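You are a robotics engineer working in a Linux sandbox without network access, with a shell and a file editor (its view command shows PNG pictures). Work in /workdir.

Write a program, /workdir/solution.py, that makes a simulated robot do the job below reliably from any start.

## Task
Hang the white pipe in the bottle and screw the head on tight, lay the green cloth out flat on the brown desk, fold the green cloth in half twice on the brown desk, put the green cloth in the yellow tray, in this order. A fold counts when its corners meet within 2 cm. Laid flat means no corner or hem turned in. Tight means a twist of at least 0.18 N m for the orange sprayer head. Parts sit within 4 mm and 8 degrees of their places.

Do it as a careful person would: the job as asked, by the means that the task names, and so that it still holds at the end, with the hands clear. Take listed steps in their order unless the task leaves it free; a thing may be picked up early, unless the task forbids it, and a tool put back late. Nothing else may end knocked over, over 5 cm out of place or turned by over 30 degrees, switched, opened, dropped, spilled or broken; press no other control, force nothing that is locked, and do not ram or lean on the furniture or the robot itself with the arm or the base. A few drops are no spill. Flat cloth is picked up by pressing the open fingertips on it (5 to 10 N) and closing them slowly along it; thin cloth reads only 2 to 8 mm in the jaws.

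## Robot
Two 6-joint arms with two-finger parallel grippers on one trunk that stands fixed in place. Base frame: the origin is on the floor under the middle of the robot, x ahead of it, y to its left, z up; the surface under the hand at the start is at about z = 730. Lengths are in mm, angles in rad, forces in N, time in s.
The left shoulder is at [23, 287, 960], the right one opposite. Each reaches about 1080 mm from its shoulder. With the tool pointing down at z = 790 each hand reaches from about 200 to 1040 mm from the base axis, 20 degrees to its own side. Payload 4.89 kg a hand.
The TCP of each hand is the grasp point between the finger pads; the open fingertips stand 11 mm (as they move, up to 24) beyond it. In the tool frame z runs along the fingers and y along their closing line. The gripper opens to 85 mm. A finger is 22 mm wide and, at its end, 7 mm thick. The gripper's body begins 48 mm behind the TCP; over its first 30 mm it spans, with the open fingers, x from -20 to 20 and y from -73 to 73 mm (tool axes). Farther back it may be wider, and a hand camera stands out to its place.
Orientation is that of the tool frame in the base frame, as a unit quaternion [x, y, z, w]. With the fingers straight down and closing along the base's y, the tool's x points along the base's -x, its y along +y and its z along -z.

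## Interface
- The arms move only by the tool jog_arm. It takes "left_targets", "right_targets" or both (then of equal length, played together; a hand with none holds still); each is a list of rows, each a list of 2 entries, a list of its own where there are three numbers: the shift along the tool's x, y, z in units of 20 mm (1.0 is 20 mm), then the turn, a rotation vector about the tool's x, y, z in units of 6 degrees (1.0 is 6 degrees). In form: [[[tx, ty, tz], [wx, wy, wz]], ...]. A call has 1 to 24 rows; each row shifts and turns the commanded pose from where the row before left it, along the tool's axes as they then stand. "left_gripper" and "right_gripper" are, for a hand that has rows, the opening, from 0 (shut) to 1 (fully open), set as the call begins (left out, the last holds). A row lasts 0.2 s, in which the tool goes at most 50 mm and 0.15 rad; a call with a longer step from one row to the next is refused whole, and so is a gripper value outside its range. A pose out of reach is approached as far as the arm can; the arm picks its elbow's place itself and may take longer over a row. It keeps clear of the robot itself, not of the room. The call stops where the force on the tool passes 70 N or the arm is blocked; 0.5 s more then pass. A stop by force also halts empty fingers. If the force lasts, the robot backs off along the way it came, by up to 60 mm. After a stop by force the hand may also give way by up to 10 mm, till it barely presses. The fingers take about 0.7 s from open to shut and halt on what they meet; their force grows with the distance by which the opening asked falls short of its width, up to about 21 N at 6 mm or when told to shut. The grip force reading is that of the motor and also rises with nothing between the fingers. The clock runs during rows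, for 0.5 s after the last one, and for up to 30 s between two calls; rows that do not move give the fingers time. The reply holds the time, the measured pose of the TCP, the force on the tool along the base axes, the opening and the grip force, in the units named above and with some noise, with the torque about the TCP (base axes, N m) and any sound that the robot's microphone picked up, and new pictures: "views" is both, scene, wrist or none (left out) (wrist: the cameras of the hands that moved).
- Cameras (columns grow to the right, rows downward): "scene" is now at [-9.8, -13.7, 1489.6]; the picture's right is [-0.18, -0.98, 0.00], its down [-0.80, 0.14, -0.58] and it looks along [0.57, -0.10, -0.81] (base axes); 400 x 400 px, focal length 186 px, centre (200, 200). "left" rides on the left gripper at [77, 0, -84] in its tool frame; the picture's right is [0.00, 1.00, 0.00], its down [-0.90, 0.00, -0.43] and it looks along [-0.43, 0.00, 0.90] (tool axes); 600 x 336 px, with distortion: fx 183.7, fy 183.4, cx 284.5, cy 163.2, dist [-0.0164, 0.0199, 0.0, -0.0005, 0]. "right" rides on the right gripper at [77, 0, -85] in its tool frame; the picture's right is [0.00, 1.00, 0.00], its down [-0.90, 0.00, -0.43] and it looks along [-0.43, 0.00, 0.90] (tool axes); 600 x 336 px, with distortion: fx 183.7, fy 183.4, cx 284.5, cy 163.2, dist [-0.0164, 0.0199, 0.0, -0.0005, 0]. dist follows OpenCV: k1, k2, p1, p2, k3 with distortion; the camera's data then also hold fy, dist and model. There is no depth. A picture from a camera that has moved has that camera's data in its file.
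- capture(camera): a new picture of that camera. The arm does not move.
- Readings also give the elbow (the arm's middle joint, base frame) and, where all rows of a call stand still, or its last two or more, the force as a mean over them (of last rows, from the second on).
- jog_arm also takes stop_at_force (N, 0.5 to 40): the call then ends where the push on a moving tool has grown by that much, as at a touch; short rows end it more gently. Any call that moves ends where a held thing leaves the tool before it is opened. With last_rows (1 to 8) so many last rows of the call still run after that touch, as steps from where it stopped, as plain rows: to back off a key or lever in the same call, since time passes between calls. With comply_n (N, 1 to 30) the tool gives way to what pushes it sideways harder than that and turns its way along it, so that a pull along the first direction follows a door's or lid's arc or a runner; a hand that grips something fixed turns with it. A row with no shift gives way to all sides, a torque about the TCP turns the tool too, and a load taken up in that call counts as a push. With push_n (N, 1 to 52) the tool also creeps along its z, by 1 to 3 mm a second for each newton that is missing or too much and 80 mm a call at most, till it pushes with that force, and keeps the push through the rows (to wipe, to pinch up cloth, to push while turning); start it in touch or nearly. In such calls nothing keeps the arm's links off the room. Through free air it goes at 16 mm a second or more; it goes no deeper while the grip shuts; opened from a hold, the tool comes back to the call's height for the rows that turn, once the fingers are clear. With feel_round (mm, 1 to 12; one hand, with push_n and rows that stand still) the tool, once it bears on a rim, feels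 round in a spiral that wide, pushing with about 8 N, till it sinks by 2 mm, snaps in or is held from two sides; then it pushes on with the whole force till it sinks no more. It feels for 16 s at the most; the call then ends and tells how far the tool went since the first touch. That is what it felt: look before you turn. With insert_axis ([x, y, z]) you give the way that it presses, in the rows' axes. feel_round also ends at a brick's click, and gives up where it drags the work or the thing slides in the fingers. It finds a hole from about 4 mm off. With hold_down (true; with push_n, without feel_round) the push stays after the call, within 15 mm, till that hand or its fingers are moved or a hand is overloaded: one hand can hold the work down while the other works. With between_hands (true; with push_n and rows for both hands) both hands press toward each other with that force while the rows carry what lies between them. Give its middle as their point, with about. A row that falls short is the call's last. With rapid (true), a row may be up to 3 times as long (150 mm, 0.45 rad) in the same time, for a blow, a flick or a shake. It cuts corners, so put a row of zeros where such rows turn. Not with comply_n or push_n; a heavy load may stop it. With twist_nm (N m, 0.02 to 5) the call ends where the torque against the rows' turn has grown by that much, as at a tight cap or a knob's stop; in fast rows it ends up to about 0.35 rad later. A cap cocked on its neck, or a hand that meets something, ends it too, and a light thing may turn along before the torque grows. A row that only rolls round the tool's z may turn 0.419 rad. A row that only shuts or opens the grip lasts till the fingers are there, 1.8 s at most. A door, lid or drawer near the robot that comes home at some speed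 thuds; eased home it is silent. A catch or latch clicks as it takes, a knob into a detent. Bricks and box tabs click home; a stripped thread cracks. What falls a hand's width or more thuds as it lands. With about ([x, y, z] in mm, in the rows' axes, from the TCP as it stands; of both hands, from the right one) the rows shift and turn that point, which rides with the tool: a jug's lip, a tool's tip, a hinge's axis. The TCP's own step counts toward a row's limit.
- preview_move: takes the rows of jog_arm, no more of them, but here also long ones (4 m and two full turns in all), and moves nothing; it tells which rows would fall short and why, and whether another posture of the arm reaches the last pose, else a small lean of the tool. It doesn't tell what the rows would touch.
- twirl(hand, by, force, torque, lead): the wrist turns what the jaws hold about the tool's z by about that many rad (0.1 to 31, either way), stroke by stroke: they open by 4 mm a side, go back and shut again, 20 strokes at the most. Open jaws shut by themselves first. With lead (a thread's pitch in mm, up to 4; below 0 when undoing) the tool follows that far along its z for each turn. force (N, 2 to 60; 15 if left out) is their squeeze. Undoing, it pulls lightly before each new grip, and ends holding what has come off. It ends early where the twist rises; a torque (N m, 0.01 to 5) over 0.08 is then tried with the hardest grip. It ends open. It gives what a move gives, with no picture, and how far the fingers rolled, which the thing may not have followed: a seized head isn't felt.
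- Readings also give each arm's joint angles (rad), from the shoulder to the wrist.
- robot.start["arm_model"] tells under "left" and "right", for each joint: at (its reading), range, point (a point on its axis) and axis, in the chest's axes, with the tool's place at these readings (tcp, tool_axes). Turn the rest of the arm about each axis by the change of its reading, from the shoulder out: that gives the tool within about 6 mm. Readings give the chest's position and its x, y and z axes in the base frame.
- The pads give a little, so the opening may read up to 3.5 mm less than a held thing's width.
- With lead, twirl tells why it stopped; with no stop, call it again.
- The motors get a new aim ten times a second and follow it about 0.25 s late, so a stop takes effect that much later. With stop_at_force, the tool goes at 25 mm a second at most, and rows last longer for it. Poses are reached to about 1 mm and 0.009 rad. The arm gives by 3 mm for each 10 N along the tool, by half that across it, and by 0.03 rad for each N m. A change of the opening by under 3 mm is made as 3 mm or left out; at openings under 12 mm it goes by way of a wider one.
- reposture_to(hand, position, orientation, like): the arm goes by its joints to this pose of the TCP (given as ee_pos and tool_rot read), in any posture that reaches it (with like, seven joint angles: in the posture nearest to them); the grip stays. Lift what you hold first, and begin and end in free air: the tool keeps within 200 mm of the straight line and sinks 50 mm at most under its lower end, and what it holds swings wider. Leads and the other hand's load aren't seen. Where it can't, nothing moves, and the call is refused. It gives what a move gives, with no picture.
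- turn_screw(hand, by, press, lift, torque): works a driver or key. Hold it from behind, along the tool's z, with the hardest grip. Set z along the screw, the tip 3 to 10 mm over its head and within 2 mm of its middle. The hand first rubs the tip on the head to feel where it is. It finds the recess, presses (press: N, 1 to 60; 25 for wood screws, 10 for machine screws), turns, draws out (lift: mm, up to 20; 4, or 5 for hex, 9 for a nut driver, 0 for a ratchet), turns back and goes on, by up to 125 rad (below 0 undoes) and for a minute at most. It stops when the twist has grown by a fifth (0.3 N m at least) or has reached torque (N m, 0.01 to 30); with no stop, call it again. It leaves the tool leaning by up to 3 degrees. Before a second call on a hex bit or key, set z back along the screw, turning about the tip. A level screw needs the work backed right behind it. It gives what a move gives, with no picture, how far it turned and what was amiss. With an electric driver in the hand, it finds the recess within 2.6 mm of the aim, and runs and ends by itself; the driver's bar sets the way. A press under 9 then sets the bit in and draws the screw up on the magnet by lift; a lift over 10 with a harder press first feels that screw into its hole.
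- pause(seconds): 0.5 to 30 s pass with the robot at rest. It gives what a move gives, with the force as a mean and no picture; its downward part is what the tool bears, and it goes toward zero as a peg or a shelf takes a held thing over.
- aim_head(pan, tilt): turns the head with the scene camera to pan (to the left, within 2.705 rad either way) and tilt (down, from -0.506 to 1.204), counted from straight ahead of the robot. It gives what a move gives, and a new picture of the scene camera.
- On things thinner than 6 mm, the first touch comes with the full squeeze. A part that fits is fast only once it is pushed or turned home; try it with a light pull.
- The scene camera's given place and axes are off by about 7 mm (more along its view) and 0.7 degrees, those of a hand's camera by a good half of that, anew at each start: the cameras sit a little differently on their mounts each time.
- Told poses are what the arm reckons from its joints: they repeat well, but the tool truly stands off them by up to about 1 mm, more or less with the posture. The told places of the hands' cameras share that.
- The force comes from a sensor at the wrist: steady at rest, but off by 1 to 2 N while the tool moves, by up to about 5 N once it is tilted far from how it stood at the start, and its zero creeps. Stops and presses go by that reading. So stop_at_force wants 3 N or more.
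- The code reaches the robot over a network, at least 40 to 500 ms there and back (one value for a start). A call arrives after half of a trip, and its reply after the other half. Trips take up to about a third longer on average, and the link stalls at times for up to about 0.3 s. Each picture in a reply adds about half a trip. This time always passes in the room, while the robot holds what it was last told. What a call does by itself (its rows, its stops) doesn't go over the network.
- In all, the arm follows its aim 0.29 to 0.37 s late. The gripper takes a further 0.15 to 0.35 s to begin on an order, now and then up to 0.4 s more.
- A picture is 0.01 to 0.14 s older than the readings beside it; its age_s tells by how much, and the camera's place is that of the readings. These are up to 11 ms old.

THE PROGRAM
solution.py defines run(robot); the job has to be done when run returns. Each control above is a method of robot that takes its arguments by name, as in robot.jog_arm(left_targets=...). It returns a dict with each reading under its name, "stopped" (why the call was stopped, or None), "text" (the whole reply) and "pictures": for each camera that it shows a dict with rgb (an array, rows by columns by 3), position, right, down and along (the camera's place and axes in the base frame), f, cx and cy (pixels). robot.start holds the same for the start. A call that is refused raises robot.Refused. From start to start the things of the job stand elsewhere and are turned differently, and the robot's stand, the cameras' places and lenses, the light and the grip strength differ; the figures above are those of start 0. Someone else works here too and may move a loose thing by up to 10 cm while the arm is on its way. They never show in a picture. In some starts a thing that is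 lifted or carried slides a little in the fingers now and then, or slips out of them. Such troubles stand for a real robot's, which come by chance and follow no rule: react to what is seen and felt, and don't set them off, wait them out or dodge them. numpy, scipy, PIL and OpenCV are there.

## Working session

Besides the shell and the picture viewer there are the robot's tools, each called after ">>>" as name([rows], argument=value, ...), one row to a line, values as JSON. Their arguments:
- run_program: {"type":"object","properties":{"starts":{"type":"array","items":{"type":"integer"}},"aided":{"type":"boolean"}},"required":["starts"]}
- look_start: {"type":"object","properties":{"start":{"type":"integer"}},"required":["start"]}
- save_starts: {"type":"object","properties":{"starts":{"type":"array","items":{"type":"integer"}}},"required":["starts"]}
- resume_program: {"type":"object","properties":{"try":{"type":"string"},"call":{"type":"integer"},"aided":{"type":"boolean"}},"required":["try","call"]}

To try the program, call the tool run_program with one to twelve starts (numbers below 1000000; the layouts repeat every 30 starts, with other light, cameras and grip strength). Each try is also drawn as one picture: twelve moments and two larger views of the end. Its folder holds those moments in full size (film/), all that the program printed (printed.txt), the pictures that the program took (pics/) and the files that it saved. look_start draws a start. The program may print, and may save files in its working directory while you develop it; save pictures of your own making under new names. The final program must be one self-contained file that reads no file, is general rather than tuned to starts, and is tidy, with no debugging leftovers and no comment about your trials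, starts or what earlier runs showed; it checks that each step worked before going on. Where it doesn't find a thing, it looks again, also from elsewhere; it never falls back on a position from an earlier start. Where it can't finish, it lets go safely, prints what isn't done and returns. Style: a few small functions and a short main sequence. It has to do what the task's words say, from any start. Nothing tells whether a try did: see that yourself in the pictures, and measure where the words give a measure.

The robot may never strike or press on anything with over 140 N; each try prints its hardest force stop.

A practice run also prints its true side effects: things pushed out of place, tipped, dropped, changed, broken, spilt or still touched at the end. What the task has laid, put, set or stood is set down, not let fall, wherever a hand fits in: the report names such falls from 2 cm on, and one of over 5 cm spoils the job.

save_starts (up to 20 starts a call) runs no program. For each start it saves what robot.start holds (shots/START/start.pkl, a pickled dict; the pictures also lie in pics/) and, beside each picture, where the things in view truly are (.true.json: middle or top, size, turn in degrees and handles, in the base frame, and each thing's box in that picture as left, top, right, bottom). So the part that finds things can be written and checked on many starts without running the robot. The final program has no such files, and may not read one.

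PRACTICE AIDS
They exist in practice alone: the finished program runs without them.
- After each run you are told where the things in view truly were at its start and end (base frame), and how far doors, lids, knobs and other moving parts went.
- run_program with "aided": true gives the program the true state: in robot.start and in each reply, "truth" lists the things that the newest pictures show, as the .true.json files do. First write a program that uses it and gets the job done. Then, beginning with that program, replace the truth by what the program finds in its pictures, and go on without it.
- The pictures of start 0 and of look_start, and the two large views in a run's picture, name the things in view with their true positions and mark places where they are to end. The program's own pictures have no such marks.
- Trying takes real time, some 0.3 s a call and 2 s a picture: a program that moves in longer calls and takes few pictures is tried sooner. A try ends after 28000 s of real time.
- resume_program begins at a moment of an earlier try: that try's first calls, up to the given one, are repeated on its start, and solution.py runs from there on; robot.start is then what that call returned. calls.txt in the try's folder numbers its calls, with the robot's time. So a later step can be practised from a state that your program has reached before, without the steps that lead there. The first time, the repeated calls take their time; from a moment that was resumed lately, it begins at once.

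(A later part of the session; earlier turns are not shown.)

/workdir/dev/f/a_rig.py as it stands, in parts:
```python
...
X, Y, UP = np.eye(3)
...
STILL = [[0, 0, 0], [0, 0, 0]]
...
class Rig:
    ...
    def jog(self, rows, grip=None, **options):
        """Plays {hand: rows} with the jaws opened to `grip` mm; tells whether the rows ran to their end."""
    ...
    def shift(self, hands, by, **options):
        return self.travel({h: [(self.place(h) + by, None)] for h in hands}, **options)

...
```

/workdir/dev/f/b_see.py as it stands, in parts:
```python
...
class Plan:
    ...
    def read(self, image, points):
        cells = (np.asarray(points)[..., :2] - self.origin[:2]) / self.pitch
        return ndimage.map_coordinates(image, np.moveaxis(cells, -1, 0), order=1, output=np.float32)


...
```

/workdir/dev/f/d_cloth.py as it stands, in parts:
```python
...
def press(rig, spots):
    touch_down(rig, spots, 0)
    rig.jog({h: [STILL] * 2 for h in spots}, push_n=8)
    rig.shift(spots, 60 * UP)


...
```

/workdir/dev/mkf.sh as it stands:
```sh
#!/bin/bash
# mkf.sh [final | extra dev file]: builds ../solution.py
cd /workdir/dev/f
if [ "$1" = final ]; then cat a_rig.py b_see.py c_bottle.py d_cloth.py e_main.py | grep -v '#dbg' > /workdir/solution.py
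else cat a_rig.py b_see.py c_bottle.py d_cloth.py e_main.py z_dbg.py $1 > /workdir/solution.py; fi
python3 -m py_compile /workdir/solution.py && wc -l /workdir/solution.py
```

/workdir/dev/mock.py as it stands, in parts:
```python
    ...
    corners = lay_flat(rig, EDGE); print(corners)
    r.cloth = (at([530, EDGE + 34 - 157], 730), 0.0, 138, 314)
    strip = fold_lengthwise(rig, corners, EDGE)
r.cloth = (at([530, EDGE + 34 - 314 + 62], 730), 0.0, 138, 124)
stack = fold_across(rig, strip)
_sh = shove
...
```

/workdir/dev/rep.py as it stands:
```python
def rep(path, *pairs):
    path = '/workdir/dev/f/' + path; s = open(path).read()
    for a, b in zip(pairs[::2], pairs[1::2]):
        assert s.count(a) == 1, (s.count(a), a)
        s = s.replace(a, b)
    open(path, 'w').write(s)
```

```bash
cd /workdir/dev; grep -h "passed its limit at 70" /workdir/runs/049*/log.txt | cut -c1-200; cat > /tmp/ed.py <<'E'
exec(open('/workdir/dev/rep.py').read())
rep('d_cloth.py','''    rig.jog({h: [STILL] * 2 for h in spots}, push_n=8)
    rig.shift(spots, 60 * UP)''','''    rig.shift(spots, -3 * UP)
    rig.shift(spots, 60 * UP)''')
E
python3 /tmp/ed.py; sed -i 's/EDGE + 34/EDGE + 23/g; s/fold_across(rig, strip)/fold_across(rig, strip, EDGE)/' mock.py; cd /workdir/tmp; time python3 ../dev/mock.py 2>&1 | cut -c1-200 | grep -v '^[0-9]\.[0-9] \[' | tail -50
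```

```text
#309 t664 press<smooth_corners<lay_flat {'push_n': 8} l [398.8, 295.8, 756.2] F[0, 1, 0] Tz0.01 w0.0 g17 r [413.2, 30.7, 755.5] F[0, 0, 3] Tz0.00 w0.0 g18 stopped in row 2 (left hand): the force on th
#378 t812 press<smooth_corners<lay_flat {'push_n': 8} l [409.9, 305.1, 756.1] F[0, 1, 1] Tz0.01 w0.0 g19 r [413.2, 39.2, 755.7] F[0, 0, 2] Tz0.00 w0.0 g18 stopped in row 2 (left hand): the force on th
#278 t659 press<smooth_corners<lay_flat  l [410.8, 309.0, 756.7] F[2, 0, 1] Tz-0.01 w0.0 g23 r [409.1, 48.1, 756.0] F[0, 0, 3] Tz0.01 w0.0 g21 stopped in row 1 (left hand): the force on the tool passe
#374 t795 press<smooth_corners<lay_flat {'push_n': 8} l [407.6, 305.9, 755.6] F[0, 0, 2] Tz0.02 w0.0 g29 r [411.8, 42.5, 755.0] F[-1, 0, 3] Tz0.03 w0.0 g28 stopped in row 2 (left hand): the force on t
#448 t1055 press<smooth_corners<lay_flat {'push_n': 8} l [412.7, 308.2, 755.4] F[-1, 0, -7] Tz0.00 w0.0 g20 r [407.8, 38.3, 756.3] F[0, -1, 1] Tz-0.02 w0.0 g18 stopped in row 2 (left hand): the force 
 [409.4   6.8 730. ]
 [685.8  20.  730. ]]
! p2.4,2.4
! S282
! F0 
! F1  [138x312 g2] over22 
! err
! w2.4
! bite20
! [136x124 g2] 99:124/3 99:0/141 K-1/1
! slant0.00
! slant0.00
! slant0.00
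! slant0.00
! slant0.00
! slant0.00
! slant0.00
! slant-0.04
! slant-0.24
! slant0.30
! slant0.10
! slant0.00
! slant0.00
! slant0.00
! slant0.00
! slant0.00
! slant0.00
! slant0.00
! slant0.00
! slant0.00
! slant0.00
! slant0.00
! slant0.00
! slant0.00
! slant0.00
! slant0.00
! slant0.00
! slant0.00
! slant0.00
! slant0.00
! slant0.00
! slant0.00
! over-292 h3.14
! run17
   unreachable left [412.6 400.4 755. ] [229.8   1.6   2.4] shove
   unreachable left [410.6 408.6 755. ] [227.3   1.6   2.5] shove
shove [528.4 343.2 732. ] [-1.  0.  0.] 2.0915926535897933 17.476066557585526 [415.3 416.8 819. ]
! over28 h1.05
! w2.4
! slant0.00
real	0m24.660s
user	0m23.139s
sys	0m0.582s
```

```bash
cd /workdir/dev; ./mkf.sh
```

```text
1414 /workdir/solution.py
```

>>> run_program(starts=[222,223,224,225,226,227,228,229,230,231,232,233], aided=true)

```text
start 222: the program ran to its end; ended at 649 s after 306 calls; force stops 0; side effects: none; picture: runs/050_start222/film.png
truly, at the start (base frame, mm): small bottle middle [555.0, -285.0, 809.0], turned 81.0 degrees; suction pipe middle [586.0, -434.0, 741.0], turned 81.0 degrees; orange sprayer head middle [651.0, -317.0, 764.0], turned 81.0 degrees; green cloth middle [639.0, 293.0, 754.0], its own corners [[671.0, 287.0, 731.0], [678.0, 211.0, 742.0], [621.0, 201.0, 736.0], [672.0, 389.0, 736.0]], 20% lying open; brown desk top [713.0, -45.0, 730.0], turned -90.0 degrees; round tray top [597.0, -373.0, 734.0], turned 81.0 degrees; yellow tray middle [597.0, -373.0, 756.0], turned 81.0 degrees
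truly, at the end (base frame, mm): small bottle middle [548.0, -289.0, 809.0], turned 83.0 degrees; orange sprayer head middle [563.0, -293.0, 902.0], turned 166.0 degrees; green cloth middle [602.0, -398.0, 742.0], its own corners [[681.0, -353.0, 740.0], [673.0, -354.0, 744.0], [683.0, -346.0, 737.0], [683.0, -355.0, 739.0]], 25% lying open; brown desk top [713.0, -45.0, 730.0], turned -90.0 degrees; round tray top [596.0, -376.0, 734.0], turned 82.0 degrees

start 223: the program ran to its end; ended at 764 s after 315 calls; force stops 0; side effects: none; picture: runs/050_start223/film.png
truly, at the start (base frame, mm): small bottle middle [652.0, -375.0, 809.0], turned 79.0 degrees; suction pipe middle [677.0, -525.0, 741.0], turned 79.0 degrees; orange sprayer head middle [747.0, -411.0, 764.0], turned 79.0 degrees; green cloth middle [632.0, 117.0, 747.0], its own corners [[664.0, 131.0, 731.0], [702.0, 34.0, 758.0], [634.0, 27.0, 731.0], [644.0, 222.0, 732.0]], 22% lying open; brown desk top [613.0, -145.0, 730.0], turned -90.0 degrees; round tray top [690.0, -465.0, 734.0], turned 79.0 degrees; yellow tray middle [690.0, -465.0, 756.0], turned 79.0 degrees
truly, at the end (base frame, mm): small bottle middle [652.0, -380.0, 809.0], turned 79.0 degrees; orange sprayer head middle [667.0, -385.0, 902.0], turned 163.0 degrees; green cloth middle [703.0, -490.0, 738.0], its own corners [[779.0, -442.0, 744.0], [760.0, -465.0, 756.0], [787.0, -436.0, 735.0], [790.0, -441.0, 736.0]], 26% lying open; brown desk top [613.0, -145.0, 730.0], turned -90.0 degrees; round tray top [694.0, -470.0, 734.0], turned 79.0 degrees

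start 224: the program ran to its end; ended at 740 s after 321 calls; force stops 0; side effects: none; picture: runs/050_start224/film.png
truly, at the start (base frame, mm): small bottle middle [813.0, -188.0, 809.0], turned 10.0 degrees; suction pipe middle [682.0, -265.0, 741.0], turned 10.0 degrees; orange sprayer head middle [814.0, -289.0, 764.0], turned 10.0 degrees; green cloth middle [648.0, 342.0, 751.0], its own corners [[664.0, 322.0, 731.0], [677.0, 253.0, 740.0], [669.0, 350.0, 776.0], [697.0, 434.0, 731.0]], 23% lying open; brown desk top [713.0, 5.0, 730.0], turned -90.0 degrees; round tray top [743.0, -255.0, 734.0], turned 10.0 degrees
truly, at the end (base frame, mm): small bottle middle [812.0, -186.0, 809.0], turned 14.0 degrees; orange sprayer head middle [827.0, -190.0, 902.0], turned 165.0 degrees; green cloth middle [724.0, -268.0, 739.0], its own corners [[804.0, -320.0, 741.0], [797.0, -317.0, 748.0], [809.0, -319.0, 735.0], [808.0, -321.0, 738.0]], 27% lying open; brown desk top [713.0, 5.0, 730.0], turned -90.0 degrees; round tray top [743.0, -256.0, 734.0], turned 10.0 degrees

start 225: the program ran to its end; ended at 1473 s after 654 calls; force stops 0; side effects: none; picture: runs/050_start225/film.png
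truly, at the start (base frame, mm): small bottle middle [771.0, -363.0, 809.0], turned -34.0 degrees; suction pipe middle [623.0, -328.0, 741.0], turned -34.0 degrees; orange sprayer head middle [702.0, -437.0, 764.0], turned -34.0 degrees; green cloth middle [657.0, 350.0, 756.0], its own corners [[699.0, 347.0, 740.0], [696.0, 268.0, 737.0], [587.0, 325.0, 821.0], [729.0, 422.0, 732.0]], 20% lying open; brown desk top [713.0, 5.0, 730.0], turned -90.0 degrees; round tray top [674.0, -364.0, 734.0], turned -34.0 degrees; yellow tray middle [674.0, -364.0, 756.0], turned -34.0 degrees
truly, at the end (base frame, mm): small bottle middle [769.0, -365.0, 809.0], turned -37.0 degrees; orange sprayer head middle [783.0, -372.0, 902.0], turned 152.0 degrees; green cloth middle [435.0, 525.0, 738.0], its own corners [[385.0, 599.0, 753.0], [409.0, 578.0, 735.0], [403.0, 625.0, 724.0], [414.0, 613.0, 727.0]], 26% lying open; brown desk top [713.0, 5.0, 730.0], turned -90.0 degrees; round tray top [673.0, -362.0, 734.0], turned -35.0 degrees
Not done from folding the cloth and putting it in the tray on: the folded cloth would not slide

start 226: the program ran to its end; ended at 661 s after 293 calls; force stops 0; side effects: none; picture: runs/050_start226/film.png
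truly, at the start (base frame, mm): small bottle middle [575.0, -209.0, 809.0], turned 53.0 degrees; suction pipe middle [532.0, -354.0, 741.0], turned 53.0 degrees; orange sprayer head middle [645.0, -282.0, 764.0], turned 53.0 degrees; green cloth middle [589.0, 209.0, 751.0], its own corners [[639.0, 219.0, 738.0], [649.0, 124.0, 746.0], [570.0, 116.0, 731.0], [621.0, 317.0, 732.0]], 25% lying open; brown desk top [663.0, -95.0, 730.0], turned -90.0 degrees; round tray top [570.0, -306.0, 734.0], turned 53.0 degrees; yellow tray middle [570.0, -306.0, 756.0], turned 53.0 degrees
truly, at the end (base frame, mm): small bottle middle [576.0, -215.0, 809.0], turned 52.0 degrees; orange sprayer head middle [590.0, -220.0, 902.0], turned 162.0 degrees; green cloth middle [565.0, -318.0, 744.0], its own corners [[646.0, -308.0, 738.0], [642.0, -310.0, 740.0], [658.0, -324.0, 735.0], [661.0, -321.0, 736.0]], 24% lying open; brown desk top [663.0, -95.0, 730.0], turned -90.0 degrees; round tray top [571.0, -311.0, 734.0], turned 53.0 degrees; yellow tray middle [571.0, -311.0, 756.0], turned 53.0 degrees

start 227: the program ran to its end; ended at 720 s after 321 calls; force stops 0; side effects: none; picture: runs/050_start227/film.png
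truly, at the start (base frame, mm): small bottle middle [739.0, -345.0, 809.0], turned 75.0 degrees; suction pipe middle [755.0, -495.0, 741.0], turned 75.0 degrees; orange sprayer head middle [832.0, -385.0, 764.0], turned 75.0 degrees; green cloth middle [645.0, 241.0, 753.0], its own corners [[684.0, 232.0, 735.0], [671.0, 153.0, 751.0], [582.0, 179.0, 767.0], [693.0, 342.0, 732.0]], 23% lying open; brown desk top [663.0, -95.0, 730.0], turned -90.0 degrees; round tray top [772.0, -436.0, 734.0], turned 75.0 degrees; yellow tray middle [772.0, -436.0, 756.0], turned 75.0 degrees
truly, at the end (base frame, mm): small bottle middle [739.0, -347.0, 809.0], turned 72.0 degrees; orange sprayer head middle [754.0, -352.0, 902.0], turned 161.0 degrees; green cloth middle [774.0, -461.0, 739.0], its own corners [[856.0, -418.0, 740.0], [852.0, -423.0, 745.0], [863.0, -416.0, 737.0], [864.0, -419.0, 739.0]], 26% lying open; brown desk top [663.0, -95.0, 730.0], turned -90.0 degrees; round tray top [771.0, -440.0, 734.0], turned 74.0 degrees

start 228: the program ran to its end; ended at 976 s after 408 calls; force stops 0; side effects: none; picture: runs/050_start228/film.png
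truly, at the start (base frame, mm): small bottle middle [649.0, -154.0, 809.0], turned 137.0 degrees; suction pipe middle [789.0, -211.0, 741.0], turned 137.0 degrees; orange sprayer head middle [728.0, -92.0, 764.0], turned 137.0 degrees; green cloth middle [617.0, 284.0, 753.0], its own corners [[675.0, 263.0, 750.0], [654.0, 193.0, 740.0], [570.0, 248.0, 731.0], [677.0, 356.0, 744.0]], 19% lying open; brown desk top [713.0, 5.0, 730.0], turned -90.0 degrees; round tray top [745.0, -169.0, 734.0], turned 137.0 degrees; yellow tray middle [745.0, -169.0, 756.0], turned 137.0 degrees
truly, at the end (base frame, mm): small bottle middle [648.0, -156.0, 809.0], turned 136.0 degrees; orange sprayer head middle [633.0, -149.0, 902.0], turned -23.0 degrees; green cloth middle [756.0, -167.0, 742.0], its own corners [[761.0, -77.0, 742.0], [757.0, -95.0, 751.0], [771.0, -74.0, 735.0], [773.0, -79.0, 745.0]], 24% lying open; brown desk top [713.0, 5.0, 730.0], turned -90.0 degrees; round tray top [745.0, -168.0, 734.0], turned 137.0 degrees

start 229: the program ran to its end; ended at 612 s after 301 calls; force stops 0; side effects: none; picture: runs/050_start229/film.png
truly, at the start (base frame, mm): small bottle middle [531.0, -319.0, 809.0], turned 163.0 degrees; suction pipe middle [682.0, -309.0, 741.0], turned 163.0 degrees; orange sprayer head middle [575.0, -228.0, 764.0], turned 163.0 degrees; green cloth middle [713.0, 117.0, 752.0], its own corners [[739.0, 114.0, 731.0], [787.0, 48.0, 741.0], [671.0, 88.0, 763.0], [726.0, 228.0, 732.0]], 21% lying open; brown desk top [713.0, -145.0, 730.0], turned -90.0 degrees; round tray top [624.0, -290.0, 734.0], turned 163.0 degrees; yellow tray middle [624.0, -290.0, 756.0], turned 163.0 degrees
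truly, at the end (base frame, mm): small bottle middle [533.0, -323.0, 809.0], turned 160.0 degrees; orange sprayer head middle [520.0, -315.0, 902.0], turned -33.0 degrees; green cloth middle [639.0, -289.0, 743.0], its own corners [[612.0, -205.0, 744.0], [618.0, -230.0, 754.0], [619.0, -202.0, 735.0], [619.0, -200.0, 738.0]], 24% lying open; brown desk top [713.0, -145.0, 730.0], turned -90.0 degrees; round tray top [625.0, -290.0, 734.0], turned 164.0 degrees; yellow tray middle [625.0, -290.0, 756.0], turned 164.0 degrees

start 230: the program ran to its end; ended at 599 s after 285 calls; force stops 0; side effects: none; picture: runs/050_start230/film.png
truly, at the start (base frame, mm): small bottle middle [558.0, -339.0, 809.0], turned 92.0 degrees; suction pipe middle [616.0, -479.0, 741.0], turned 92.0 degrees; orange sprayer head middle [658.0, -351.0, 764.0], turned 92.0 degrees; green cloth middle [683.0, 246.0, 750.0], its own corners [[719.0, 254.0, 732.0], [744.0, 173.0, 754.0], [639.0, 213.0, 751.0], [692.0, 352.0, 732.0]], 22% lying open; brown desk top [713.0, -45.0, 730.0], turned -90.0 degrees; round tray top [615.0, -417.0, 734.0], turned 92.0 degrees; yellow tray middle [615.0, -417.0, 756.0], turned 92.0 degrees
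truly, at the end (base frame, mm): small bottle middle [556.0, -341.0, 809.0], turned 92.0 degrees; suction pipe middle [556.0, -340.0, 823.0], turned -67.0 degrees; orange sprayer head middle [571.0, -345.0, 902.0], turned 165.0 degrees; green cloth middle [608.0, -446.0, 753.0], its own corners [[696.0, -397.0, 759.0], [556.0, -434.0, 761.0], [707.0, -390.0, 742.0], [709.0, -392.0, 754.0]], 21% lying open; brown desk top [713.0, -45.0, 730.0], turned -90.0 degrees; round tray top [614.0, -420.0, 734.0], turned 91.0 degrees

start 231: the program ran to its end; ended at 739 s after 319 calls; force stops 0; side effects: none; picture: runs/050_start231/film.png
truly, at the start (base frame, mm): small bottle middle [798.0, -324.0, 809.0], turned -1.0 degrees; suction pipe middle [655.0, -376.0, 741.0], turned -1.0 degrees; orange sprayer head middle [780.0, -424.0, 764.0], turned -1.0 degrees; green cloth middle [615.0, 275.0, 753.0], its own corners [[646.0, 264.0, 731.0], [611.0, 183.0, 747.0], [531.0, 245.0, 750.0], [693.0, 351.0, 732.0]], 22% lying open; brown desk top [713.0, -45.0, 730.0], turned -90.0 degrees; round tray top [717.0, -378.0, 734.0], turned -1.0 degrees; yellow tray middle [717.0, -378.0, 756.0], turned -1.0 degrees
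truly, at the end (base frame, mm): small bottle middle [795.0, -325.0, 809.0], turned -2.0 degrees; orange sprayer head middle [810.0, -331.0, 902.0], turned 159.0 degrees; green cloth middle [695.0, -385.0, 739.0], its own corners [[750.0, -459.0, 739.0], [747.0, -451.0, 744.0], [760.0, -466.0, 736.0], [757.0, -465.0, 738.0]], 27% lying open; brown desk top [713.0, -45.0, 730.0], turned -90.0 degrees; round tray top [713.0, -378.0, 734.0], turned -3.0 degrees

start 232: the program ran to its end; ended at 540 s after 238 calls; force stops 0; side effects: none; picture: runs/050_start232/film.png
truly, at the start (base frame, mm): small bottle middle [599.0, -270.0, 809.0], turned 2.0 degrees; suction pipe middle [460.0, -330.0, 741.0], turned 2.0 degrees; orange sprayer head middle [588.0, -370.0, 764.0], turned 2.0 degrees; green cloth middle [502.0, 240.0, 752.0], its own corners [[529.0, 237.0, 731.0], [565.0, 159.0, 745.0], [462.0, 174.0, 771.0], [521.0, 348.0, 731.0]], 22% lying open; brown desk top [613.0, -45.0, 730.0], turned -90.0 degrees; round tray top [521.0, -328.0, 734.0], turned 2.0 degrees; yellow tray middle [521.0, -328.0, 756.0], turned 2.0 degrees
truly, at the end (base frame, mm): small bottle middle [595.0, -274.0, 809.0], turned 3.0 degrees; orange sprayer head middle [610.0, -279.0, 902.0], turned 163.0 degrees; green cloth middle [566.0, 421.0, 731.0], its own corners [[499.0, 262.0, 732.0], [503.0, 264.0, 731.0], [506.0, 573.0, 717.0], [504.0, 577.0, 726.0]], 52% lying open; brown desk top [613.0, -45.0, 730.0], turned -90.0 degrees; round tray top [516.0, -331.0, 734.0], turned 1.0 degrees; yellow tray middle [516.0, -331.0, 756.0], turned 1.0 degrees
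Not done from folding the cloth and putting it in the tray on: the strip's end did not come between the jaws

start 233: the program ran to its end; ended at 645 s after 286 calls; force stops 0; side effects: none; picture: runs/050_start233/film.png
truly, at the start (base frame, mm): small bottle middle [684.0, -283.0, 809.0], turned -89.0 degrees; suction pipe middle [629.0, -142.0, 741.0], turned -89.0 degrees; orange sprayer head middle [584.0, -269.0, 764.0], turned -89.0 degrees; green cloth middle [662.0, 330.0, 754.0], its own corners [[696.0, 330.0, 731.0], [726.0, 258.0, 738.0], [620.0, 336.0, 776.0], [694.0, 424.0, 731.0]], 21% lying open; brown desk top [663.0, 5.0, 730.0], turned -90.0 degrees; round tray top [629.0, -204.0, 734.0], turned -89.0 degrees; yellow tray middle [629.0, -204.0, 756.0], turned -89.0 degrees
truly, at the end (base frame, mm): small bottle middle [681.0, -282.0, 809.0], turned -90.0 degrees; suction pipe middle [682.0, -281.0, 823.0], turned 1.0 degrees; orange sprayer head middle [694.0, -291.0, 902.0], turned 142.0 degrees; green cloth middle [618.0, -186.0, 740.0], its own corners [[550.0, -253.0, 739.0], [564.0, -240.0, 752.0], [543.0, -253.0, 735.0], [544.0, -252.0, 737.0]], 25% lying open; brown desk top [663.0, 5.0, 730.0], turned -90.0 degrees; round tray top [626.0, -202.0, 734.0], turned -90.0 degrees; yellow tray middle [626.0, -202.0, 756.0], turned -90.0 degrees
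```

```bash
cd /workdir/dev; python3 s.py 050 f | cut -c1-900
```

```text
222: |#208 p2.9,2.9 S282 F0 8/11 F1 11/13 [138x310 g11] over16 17/-6 14/7 err -2,-6 -2,-3 w2.3 bite16 arc max25 2/-4/11 -2/-3/1 -2/0/26 2/7/14 t31 F2 max15 2/-3/8 -3/-2/1 0/1/16 2/4/8 t19 P max11 1/-2/7 -4/-1/1 0/1/12 3/2/7 t15 [138x127 g7] 87:0/0 83:130/0 K3/0 t48/10 t95/1 rim 14 [-53.0, 221.0] t51/10 t93/1 moved max11 t15 over-294 h-3.10 -5,1 run14 moved max16 t15 over27 h1.10 3,0 w4.0 slant-0.06 air max4 t447 down max4 t45 T max14 1/-1/11 -7/-2/14 3/6/7 3/-3/10 t35 in -94,43,5 -98,-73,1 42,-82,3 36,73,1 t50/10 t91/1 rim 14 [97.0, -312.0] t92/1 END max14 t35 t648
223: |#206 p2.5,2.9 S282 F0 4/5 F1 3/15 [138x312 g17] over20 12/-12 21/0 err 0,4 0,0 w2.5 bite18 arc max33 2/-8/2 0/-4/1 -8/6/30 6/6/21 t33 F2 max13 -1/-6/3 -2/-2/1 0/5/9 5/2/8 t15 P max13 -1/-6/3 -2/-2/1 0/5/9 4/2/8 t15 [139x128 g11] 86:-4/3 82:127/-1 K1/5 t52/9 t58/9 t-19/23 t99/1 rim 14.10 [-52.0, 215.0] t54/9 t53/11 t-66/33 t96/0 moved max13 t15 over-290 h3.14 2,3 run20 moved max32 t14 over27 h1.12 0,-1 w4.8 slant-0.02 air max37 t453 down max36 t51 T max44 0/5/18 -19/-18/27 8/8/5 11/5/8 t27 in -94,56,1 -75,-93,11 45,-87,4 42,70,5 t50/10 t65/9 rim 14.10 [199.0, -405.0] t97/1 END max44 t26 t764
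224: |#234 p2.8,2.4 S282 F0 7/8 F1 7/8 [138x313 g9] over20 21/-9 21/-4 err 0,-1 -2,0 w2.8 bite19 arc max24 1/-4/8 0/-1/1 -3/6/24 1/0/18 t32 F2 max11 0/-2/8 0/0/1 0/3/12 1/-1/11 t16 P max10 0/-1/8 0/0/1 -1/2/11 2/0/10 t15 [140x126 g6] 89:0/1 82:129/-1 K1/-1 t98/1 rim 14.40 [12.0, 213.0] t68/7 moved max10 t15 over-290 h3.12 -3,2 run15 moved max18 t15 over27 h1.07 4,-1 w4.3 slant0 air max6 t451 down max6 t45 T max17 0/0/11 -7/2/18 4/0/5 3/-1/8 t24 in -100,50,1 -82,-91,2 51,-75,4 33,81,7 t69/7 rim 14.40 [238.0, -199.0] t71/6 END max17 t23 t740
225: |#552 p2.8,2.8 S282 F0 17/37 F1 17/41 [140x310 g22] over12 24/-21 -2/11 err -8,0 0,-5 w2.8 bite18 arc max52 5/10/37 -17/22/5 13/-19/1 -2/-14/1 t48 F2 max51 12/13/29 -19/21/5 12/-19/1 -4/-14/1 t48 P max49 12/13/23 -19/19/4 12/-18/1 -5/-14/1 t48 [153x138 g14] 66:2/135 65:117/-6 K-1/-3 t90/5 rim 14 [13.0, 216.0] t71/9 moved max49 t48 over-295 h-3.05 -12,-2 run0 moved max48 t47 over18 h1.17 2,9 run0 moved max48 t47 over16 h1.16 0,8 run3 moved max48 t47 over16 h1.16 0,8 run3 moved max48 t47 over16 h1.16 0,8 run3 AGAIN the folded cloth would not slide#633
226: |#204 p2.4,2.8 S282 F0 2/7 F1 7/13 [138x314 g20] over20 15/-13 23/-2 err 3,2 0,-1 w2.8 bite16 arc max28 -6/-7/7 -4/-6/1 2/8/24 8/5/18 t34 F2 max17 -8/-3/6 -6/-1/1 6/4/10 8/0/9 t20 P max17 -8/-2/6 -6/-1/1 6/4/9 8/0/7 t20 [139x126 g7] 88:-11/3 82:118/-3 K-8/0 t65/8 rim 14 [-10.0, 206.0] t67/7 moved max17 t20 over-302 h-3.14 -1,-4 run29 moved max19 t20 over27 h1.06 -3,1 w4.0 slant0 air max16 t445 down max17 t46 T max22 -5/7/8 -9/5/10 6/-8/5 9/-5/6 t39 in -87,60,2 -65,-66,1 46,-77,2 47,81,3 t58/9 t87/3 rim 14 [75.0, -247.0] t92/1 END max22 t39 t661
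227: |#225 p2.9,2.3 S282 F0 2/13 F1 3/13 [138x312 g9] over14 18/1 15/2 err 2,-1 -3,-1 w2.3 bite12 arc max15 -2/-5/12 -3/-1/1 1/4/14 4/2/13 t29 F2 max10 -1/-4/9 -3/0/1 1/3/9 4/1/7 t17 P max10 -1/-4/9 -3/0/1 1/3/9 4/1/7 t17 [142x130 g10] 85:-1/5 82:128/2 K2/4 t10/19 t91/1 rim 14 [-45.0, 219.0] t16/18 t89/0 moved max10 t17 over-297 h3.14 0,2 run23 moved max13 t16 over25 h1.11 1,-1 w4.4 slant0 air max6 t447 down max5 t45 T max17 -3/1/10 -7/-4/16 5/3/7 5/0/9 t29 in -93,55,16 -87,-92,1 47,-83,3 44,69,5 t14/19 t88/1 rim 14 [272.0, -373.0] t92/1 END max15 t29 t719
228: |#314 p2.8,2.4 S282 F0 8/16 F1 8/20 [140x312 g13] over14 15/-8 8/11 err -5,-5 -2,-5 w2.4 bite12 arc max16 1/-8/3 -4/-3/2 0/4/13 2/6/4 t23 F2 max13 1/-6/2 -4/-2/1 1/4/9 2/3/3 t15 P max11 1/-5/2 -4/-1/1 0/4/7 3/3/3 t15 [142x128 g8] 84:1/6 82:131/4 K3/0 t87/2 rim 14 [-60.0, 213.0] t88/4 moved max11 t15 over-297 h-3.11 -7,0 run15 moved max12 t14 over17 h1.09 1,-4 run10 moved max19 t14 over25 h1.08 0,-3 w4.9 slant0 air max24 t452 down max24 t51 T max31 -4/4/12 -8/-14/22 5/8/5 7/2/15 t30 in 52,68,1 -80,62,11 -79,-71,1 42,-87,1 t88/4 rim 14 [243.0, -108.0] t90/3 END max29 t30 t976
229: |#215 p2.4,2.4 S282 F0 5/8 F1 5/12 [140x312 g13] over16 16/-10 17/-1 err -1,-1 1,-1 w2.4 bite14 arc max20 1/-5/3 -2/-2/1 -2/6/20 3/1/17 t27 F2 max13 1/-3/3 -3/0/1 -1/5/12 3/-1/13 t14 P max11 0/-2/2 -3/0/1 0/5/10 3/-1/10 t14 [139x127 g8] 87:0/0 84:128/-3 K0/-3 t93/4 rim 14 [-62.0, 217.0] t91/3 moved max11 t14 over-296 h-3.14 -2,0 run21 moved max22 t14 over29 h1.11 2,3 w4.4 slant0 air max22 t449 down max22 t49 T max33 -5/3/15 1/-20/24 2/7/5 2/9/9 t33 in 51,68,3 -87,60,12 -94,-58,1 29,-86,5 t91/4 rim 14 [123.0, -234.0] t93/4 END max34 t32 t612
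230: |#198 p2.4,2.4 S282 F0 2/5 F1 2/4 [139x310 g13] over20 20/-3 20/0 err 0,0 -3,3 w2.7 bite19 arc max18 0/-6/3 0/-4/1 -2/8/13 2/1/14 t35 F2 max10 0/-3/3 0/0/1 -1/5/8 2/-1/7 t16 P max10 0/-3/3 0/0/1 -1/5/8 2/-1/7 t16 [137x128 g10] 88:-1/3 83:129/-3 K2/4 t81/3 rim 14.10 [-62.0, 212.0] t80/4 moved max10 t16 over-288 h3.14 0,5 run17 moved max17 t16 over26 h1.05 -1,-4 w3.9 slant-0.24 air max192 t454 down max132 t77 T max159 29/6/29 -111/-32/31 40/13/12 42/11/23 t76 in -61,81,42 -95,-39,0 26,-95,18 23,44,25 t83/4 rim 14.10 [115.0, -358.0] t93/1 END max158 t76 t598
231: |#233 p2.8,2.8 S282 F0 7/9 F1 7/8 [139x311 g8] over12 22/1 16/1 err 0,-6 -1,-2 w2.5 bite13 arc max18 0/-4/6 -6/-1/1 2/5/16 3/0/15 t31 F2 max10 0/-1/3 -6/1/1 3/1/7 3/-1/5 t16 P max10 0/-1/3 -6/1/1 3/1/7 3/-1/5 t16 [138x125 g6] 87:-4/0 83:127/0 K0/0 t70/4 rim 14 [11.0, 214.0] t84/2 moved max10 t16 over-298 h-3.14 0,0 run25 moved max13 t17 over29 h1.07 2,-1 w4.5 slant0 air max8 t450 down max8 t48 T max21 -3/2/10 -6/9/14 6/-6/6 2/-5/8 t27 in -90,60,15 -84,-94,3 51,-86,1 46,70,1 t73/4 rim 14 [212.0, -317.0] t96/4 END max21 t26 t738
232: |#198 p2.8,2.8 S282 F0 2/5 F1 4/8 [138x310 g17] over18 18/-10 20/-2 err 5,0 0,0 w11.6 AGAIN the strip's end did not come between the jaws#218
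233: |#201 p2.9,2.9 S282 F0 3/4 F1 4/6 [136x308 g16] over16 21/-7 20/-1 err 1,-3 0,0 w2.4 bite19 arc max28 0/-5/7 -1/-4/1 -2/5/28 2/5/21 t33 F2 max8 -1/-2/5 -2/-1/1 1/2/7 1/0/6 t14 P max8 -1/-2/5 -2/-1/1 1/2/7 1/0/6 t14 [138x128 g7] 89:-5/1 83:124/-4 K-1/0 t90/4 rim 14.10 [13.0, 213.0] t89/3 moved max8 t14 over-293 h3.14 0,1 run21 moved max14 t14 over29 h1.11 2,-1 w4.5 slant0 air max14 t449 down max14 t50 T max29 0/-3/10 13/9/22 -6/-3/5 -5/-1/7 t30 in -83,-78,15 50,-83,1 42,73,1 -94,59,1 t90/1 rim 14.10 [131.0, -146.0] t95/2 END max29 t29 t644
```

```bash
cd /workdir/dev; python3 s.py 050 c | sed 's/|#.*//' | cut -c1-1300; python3 hist.py 050 | cut -c1-900 | grep -v '^$'; python3 s.py 050 b | cut -c1-400
```

```text
222: 134 edge 0 clean p2.3 hk0/12 hem p2.9 S348 B0 p3.2 S201 [307x273 g25 a87] o93 [312x274 g15 a93] o99 fits 75 71 85 87 in 4 1 -1 -4 sides 275 279 310 312 true 256 271 313 310 405 411 z 7 1 10 1 fits 80 78 86 87 in 7 3 -3 -7 sides 273 280 309 312 true 260 271 311 311 405 412 z 9 1 9 1 
223: 132 edge 0 clean p2.5 hk0/14 hk1/7 hem p3.2 S337 B1 p2.5 S283 [272x312 g17 a92] o97 [276x311 g15 a93] o100 fits 76 83 76 85 in 2 2 -2 -2 sides 281 284 309 309 true 271 269 313 306 412 409 z 1 5 1 11 fits 79 81 79 85 in 0 3 -3 0 sides 281 282 311 309 true 271 271 313 306 412 410 z 1 5 1 10 
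224: 127 edge 0 unclean unclean p3.2 B1 p2.0 S324 B1 p2.4 S262 [270x310 g26 a90] o95 [273x310 g19 a92] o98 p2.4 p1.5 S280 [272x307 g27 a89] o94 [277x310 g13 a93] o100 fits 68 74 84 72 in -2 2 -2 2 sides 282 282 309 307 true 266 275 314 307 411 413 z 1 1 6 3 fits 71 76 85 80 in -2 1 -1 2 sides 281 281 310 307 true 268 274 314 310 413 414 z 1 1 6 5 
225: 125 edge -1 unclean unclean p3.2 hem p6.4 S223 hem p2.0 S263 hem hem p4.0 S258 [175x302 g98 a34] o39 unclean unclean p4.0 hem p3.2 S244 hem hem hem [194x267 g75 a41] o42 unclean unclean p2.8 hem B1 p2.4 S269 [240x285 g61 a67] o70 [240x285 g61 a67] o70 unclean unclean p3.6 hem p3.2 S281 hk1/2 hem p2.8 S296 B1 p2.4 S248 [247x285 g118 a55] o60 [247x285 g118 a55] o60 p2.8 p3.2 S225 [296x274 g25 a85] o89 [306x272 g24 a90] o94 fits 81 83 42 38 in -12 -7 7 12 sides 273 260 303 298 true 258 237 287 308 405 367 z 19 1 1 5 p3.6 p3.2 S242 [265x283 g23 a76] o81 [265x283 g23 a76] o81 p2.8 p2.0 S242 [284x273 g32 a77] o82 [284x273 g32 a77] o82 unclean unclean p2.8 hk0/15 hem p3.2 S282 B0 p2.8 S233 [304x270 g42 a88] o93 [304x270 g42 a88] o93 p3.2 p2.8 S242 [285x278 g35 a82] o87 [308x271 g32 a90] o95 fits 53 80 61 55 in 15 17 -17 -15 sides 256 279 309 307 true 244 263 288 308 367 413 z 12 4 1 9 fits 58 80 67 72 in 22 26 -26 -22 sides 243 277 309 304 true 247 262 291 305 368 414 z 12 4 1 10 
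226: 132 edge 0 clean p2.4 hk1/7 hem p2.4 S342 B1 p2.4 S281 [272x312 g15 a91] o97 [276x310 g14 a93] o97 fits 76 87 73 85 in 3 -5 5 -3 sides 283 282 305 310 true 272 270 307 309 411 408 z 1 5 8 6 fits 80 87 77 86 in 2 -3 3 -2 sides 281 280 307 310 true 273 270 309 309 413 409 z 1 5 6 5 
227: 135 edge 1 clean p2.3 B1 p3.6 S313 hk0/9 hem p2.3 S348 B0 p2.9 S224 [311x274 g17 a92] o97 [314x273 g10 a93] o100 fits 76 76 85 87 in -1 2 -2 1 sides 281 281 314 312 true 269 269 314 310 413 412 z 2 1 14 3 fits 78 79 85 86 in 0 4 -4 0 sides 278 281 314 311 true 273 269 313 311 415 412 z 1 1 14 3 
228: 122 edge -2 unclean clean p2.4 B1 p2.4 S316 B1 p2.4 S253 [172x323 g127 a32] o34 [172x323 g127 a32] o34 unclean unclean p2.4 hk0/14 hem p2.1 REACH#208 S255 B1 p8.8 S299 hk0/8 hem p2.4 S297 hk0/8 hem p2.4 S295 [232x307 g146 a50] o54 p2.4 SLIP#278 p2.1 S280 [266x312 g21 a90] o95 [278x310 g15 a95] o100 fits 84 80 83 71 in -14 6 -6 14 sides 283 278 312 298 true 269 264 309 300 390 418 z 10 1 1 21 fits 80 81 83 69 in -12 6 -6 12 sides 279 276 314 302 true 269 268 310 304 396 418 z 10 1 1 17 
229: 128 edge 0 clean p2.8 hk1/8 hem p2.4 S352 B1 p2.4 S291 B0 p2.8 S226 [312x276 g19 a91] o97 [312x275 g11 a93] o100 fits 73 67 82 85 in 6 7 -7 -6 sides 275 284 315 315 true 266 270 315 311 411 414 z 1 1 1 8 fits 82 75 83 85 in 4 4 -4 -4 sides 277 283 313 313 true 270 272 314 311 413 414 z 1 1 1 8 
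230: 124 edge 2 clean p2.4 hk1/8 hem p2.1 S290 B1 p2.4 S284 [264x312 g14 a88] o94 [271x309 g11 a93] o99 fits 72 85 75 85 in 3 -6 6 -3 sides 283 281 306 313 true 269 272 312 310 412 411 z 2 1 1 1 fits 80 86 76 86 in 2 -3 3 -2 sides 282 281 310 313 true 271 272 313 310 414 411 z 1 1 1 1 
231: 125 edge -1 clean p2.8 hem B0 p3.2 S217 [284x257 g57 a65] o69 [284x257 g57 a65] o69 clean p2.5 hk0/8 hem p2.5 S344 B0 p2.5 S225 [309x273 g15 a92] o98 [311x275 g12 a93] o100 fits 76 80 85 85 in 1 -2 2 -1 sides 279 279 316 318 true 270 274 315 312 415 415 z 1 1 2 7 fits 78 82 84 86 in 2 -1 1 -2 sides 278 279 315 317 true 273 273 315 313 417 416 z 1 1 3 6 
232: 125 edge 0 clean p2.4 B0 p2.8 S286 B1 p2.4 S283 [272x310 g12 a92] o98 [274x308 g10 a93] o100 fits 78 86 77 84 in 1 -4 4 -1 sides 284 282 307 310 true 274 275 311 310 413 415 z 1 1 1 2 fits 81 87 78 85 in 0 -3 3 0 sides 283 282 308 310 true 275 275 312 310 414 415 z 1 1 1 2 
233: 127 edge -1 clean p2.4 hk1/5 hem p3.5 S255 B1 p1.6 S285 [271x305 g10 a90] o97 [275x308 g10 a92] o99 fits 76 84 66 88 in 8 -9 9 -8 sides 283 282 298 310 true 275 272 308 312 413 415 z 1 1 2 3 fits 80 84 74 87 in 4 -5 5 -4 sides 282 281 302 309 true 275 273 308 311 413 415 z 1 1 2 2 
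222 l3(26):2.3 r1(69):2.9 S r2(26):3.2 S {g25 d393/385 z9,1,1,1} {g15 d411/405 z10,1,1,7} FOLD S
223 l3(25):2.5 r1(70):3.2 S r0(23):2.5 S {g17 d406/401 z1,13,5,1} {g15 d409/412 z1,11,5,1} FOLD S
224 l3(15):3.2 r1(15):2.0 S r0(25):2.4 S {g26 d412/373 z12,2,1,1} {g19 d415/386 z11,2,1,1} l2(26):2.4 r1(29):1.5 S {g27 d393/395 z6,1,6,1} {g13 d413/411 z6,3,1,1} FOLD S
225 l3(70):3.2 r1(53):6.4 S r1(49):2.0 S r1(52):4.0 S l3(34):4.0 r1(52):3.2 S l3(61):2.8 r0(23):2.4 S l2(27):3.6 r0(54):3.2 S r0(78):2.8 S r1(24):2.4 S l1(1):2.8 r0(29):3.2 S {g24 d405/367 z5,1,19,1} l2(17):3.6 r3(23):3.2 S l2(26):2.8 r3(32):2.0 S l1(19):2.8 r3(55):3.2 S r0(23):2.8 S {g42 d410/362 z2,18,1,10} {g42 d410/362 z2,18,1,10} l2(23):3.2 r3(36):2.8 S {g32 d413/367 z4,12,1,9} FOLD S
226 l3(21):2.4 r1(70):2.4 S r0(24):2.4 S {g15 d405/401 z9,6,5,2} {g14 d408/411 z8,6,5,1} FOLD S
227 l3(22):2.3 r0(70):3.6 S r1(68):2.3 S r2(24):2.9 S {g17 d405/400 z14,3,1,3} {g10 d411/413 z14,3,1,2} FOLD S
228 l3(21):2.4 r1(61):2.4 S r0(24):2.4 S l3(22):2.4 r0(73):2.1 S r0(22):8.8 S r1(73):2.4 S r1(64):2.4 S l2(27):2.4 r1(12):2.1 S {g21 d401/379 z1,21,1,10} {g15 d418/390 z1,21,1,10} FOLD S
229 l3(22):2.8 r1(62):2.4 S r0(25):2.4 S r2(28):2.8 S {g19 d406/398 z1,9,1,2} {g11 d414/411 z1,8,1,1} FOLD S
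230 l3(24):2.4 r1(68):2.1 S r0(23):2.4 S {g14 d407/402 z1,1,1,2} {g11 d411/412 z1,1,1,2} FOLD S
231 l3(67):2.8 r2(25):3.2 S l3(23):2.5 r1(71):2.5 S r2(27):2.5 S {g15 d408/410 z3,7,1,1} {g12 d415/415 z2,7,1,1} FOLD S
232 l3(23):2.4 r1(107):2.8 S r0(24):2.4 S {g12 d413/402 z1,2,1,1} {g10 d415/413 z1,2,1,1} FOLD S
233 l3(24):2.4 r1(66):3.5 S r0(21):1.6 S {g10 d413/401 z1,4,1,3} {g10 d415/413 z2,3,1,1} FOLD S
222: t93/2 b86/0 rim 14 [-45.0, 99.0] t92/2 b100/0 b100/1 p68/1 p61/1 p39/90 p100/1 p95/2 b91/2 pd26/0.7 seat 24.08 True b100/1 b100/2 h91/1 h84/0 b100/1 touch 50.10 T 0.18 T 0.36 top 46.50 t55/9 t93/1 t262
223: t98/0 b91/1 rim 14.10 [-141.0, 190.0] t95/1 b100/4 b100/3 p98/1 p93/5 b94/2 pd30/-0.7 seat 13.88 True b100/4 b99/3 h100/0 h100/2 b100/5 touch 50.50 T 0.12 T 0.18 T 0.23 T 0.36 top 47.40 t50/10 t50/10 t-18/23 t97/1 t309
224: t96/1 b86/1 rim 14 [-258.0, -20.0] t98/1 b94/3 b100/2 p63/1 p100/0 p92/5 b100/1 pd28/-1.1 seat 13.38 True b100/3 b100/2 h99/0 h99/0 b100/3 touch 55.80 felt 55.30 False T 0.25 T 0.33 top 47.40 t99/1 t281
225: t89/2 b95/2 rim 14 [-189.0, 91.0] t90/4 b93/2 b96/1 p42/86 p100/2 p94/1 b93/1 pd29/1.1 seat 15.48 True b100/2 b89/0 h100/2 h100/2 b99/2 touch 50.90 T 0.19 T 0.42 top 46.40 t70/10 t246
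226: t91/1 b81/0 rim 14 [-65.0, 32.0] t90/1 b100/2 b95/2 p63/1 p57/4 p39/53 p100/2 p86/3 b98/1 pd28/0.7 seat 17.48 True b99/2 b100/2 h95/1 h99/0 b100/2 touch 51.50 T 0.14 T 0.24 T 0.26 T 0.37 top 46.60 t68/7 t274
227: t93/1 b87/3 rim 14 [-231.0, 161.0] t87/1 b99/2 b100/1 p66/2 p46/50 p31/100 p100/2 p92/4 b100/1 pd28/-1.1 seat 14.08 True b100/2 b98/2 h84/1 h90/1 b100/2 touch 50.30 T 0.19 T 0.25 T 0.36 top 46.70 t13/18 t92/1 t277
228: t91/3 b99/1 rim 14 [-182.0, -107.0] t86/2 b100/1 b93/2 p100/4 p95/2 b100/2 pd29/0.7 seat 12.98 True b100/1 b98/1 h70/3 h100/2 b100/1 touch 52.10 T -0.07 T 0.33 top 46.20 t85/2 t260
229: t95/4 b71/13 b99/4 rim 14 [-62.0, 19.0] t95/4 b98/2 b98/2 p100/3 p88/1 b99/2 pd26/-3.4 pd29/1.1 seat 14.63 True b100/1 b100/2 h69/4 h100/1 b100/1 touch 53.20 T 0.23 T 0.35 top 46.90 t94/4 t238
230: t94/1 b98/2 rim 14.10 [-54.0, 142.0] t95/2 b94/1 b100/2 p79/3 p94/2 b95/2 pd26/0.2 seat 14.38 True b100/1 b100/2 h88/3 h59/1 b100/2 touch 63.60 felt 54.30 True T 0.31 top 46.80 t75/5 t251
231: t94/4 b94/3 rim 13.50 [-228.0, 105.0] t93/3 b87/4 b99/2 p37/133 p100/4 p91/4 b99/2 pd28/0.7 seat 16.58 True b100/4 b100/3 h99/2 h100/1 b98/4 touch 50.90 T 0.15 T 0.32 top 46.40 t76/4 t270
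232: t95/1 b78/2 rim 14 [-35.0, 53.0] t93/2 b94/3 b96/2 p61/3 p100/3 p90/4 b92/1 pd28/-0.7 seat 13.88 True b100/2 b97/2 h96/1 h100/0 b100/3 touch 60.20 felt 51.80 False T 0.36 top 47.40 t73/6 t280
233: t92/2 b85/1 rim 14.10 [-143.0, -72.0] t88/1 b99/3 b100/2 p66/5 p100/1 p99/5 b100/2 pd28/0.7 seat 15.58 True b100/3 b100/2 h100/1 h100/2 b100/2 touch 50.40 T 0.18 T 0.18 T 0.29 T 0.46 top 46.50 t83/3 t268
```

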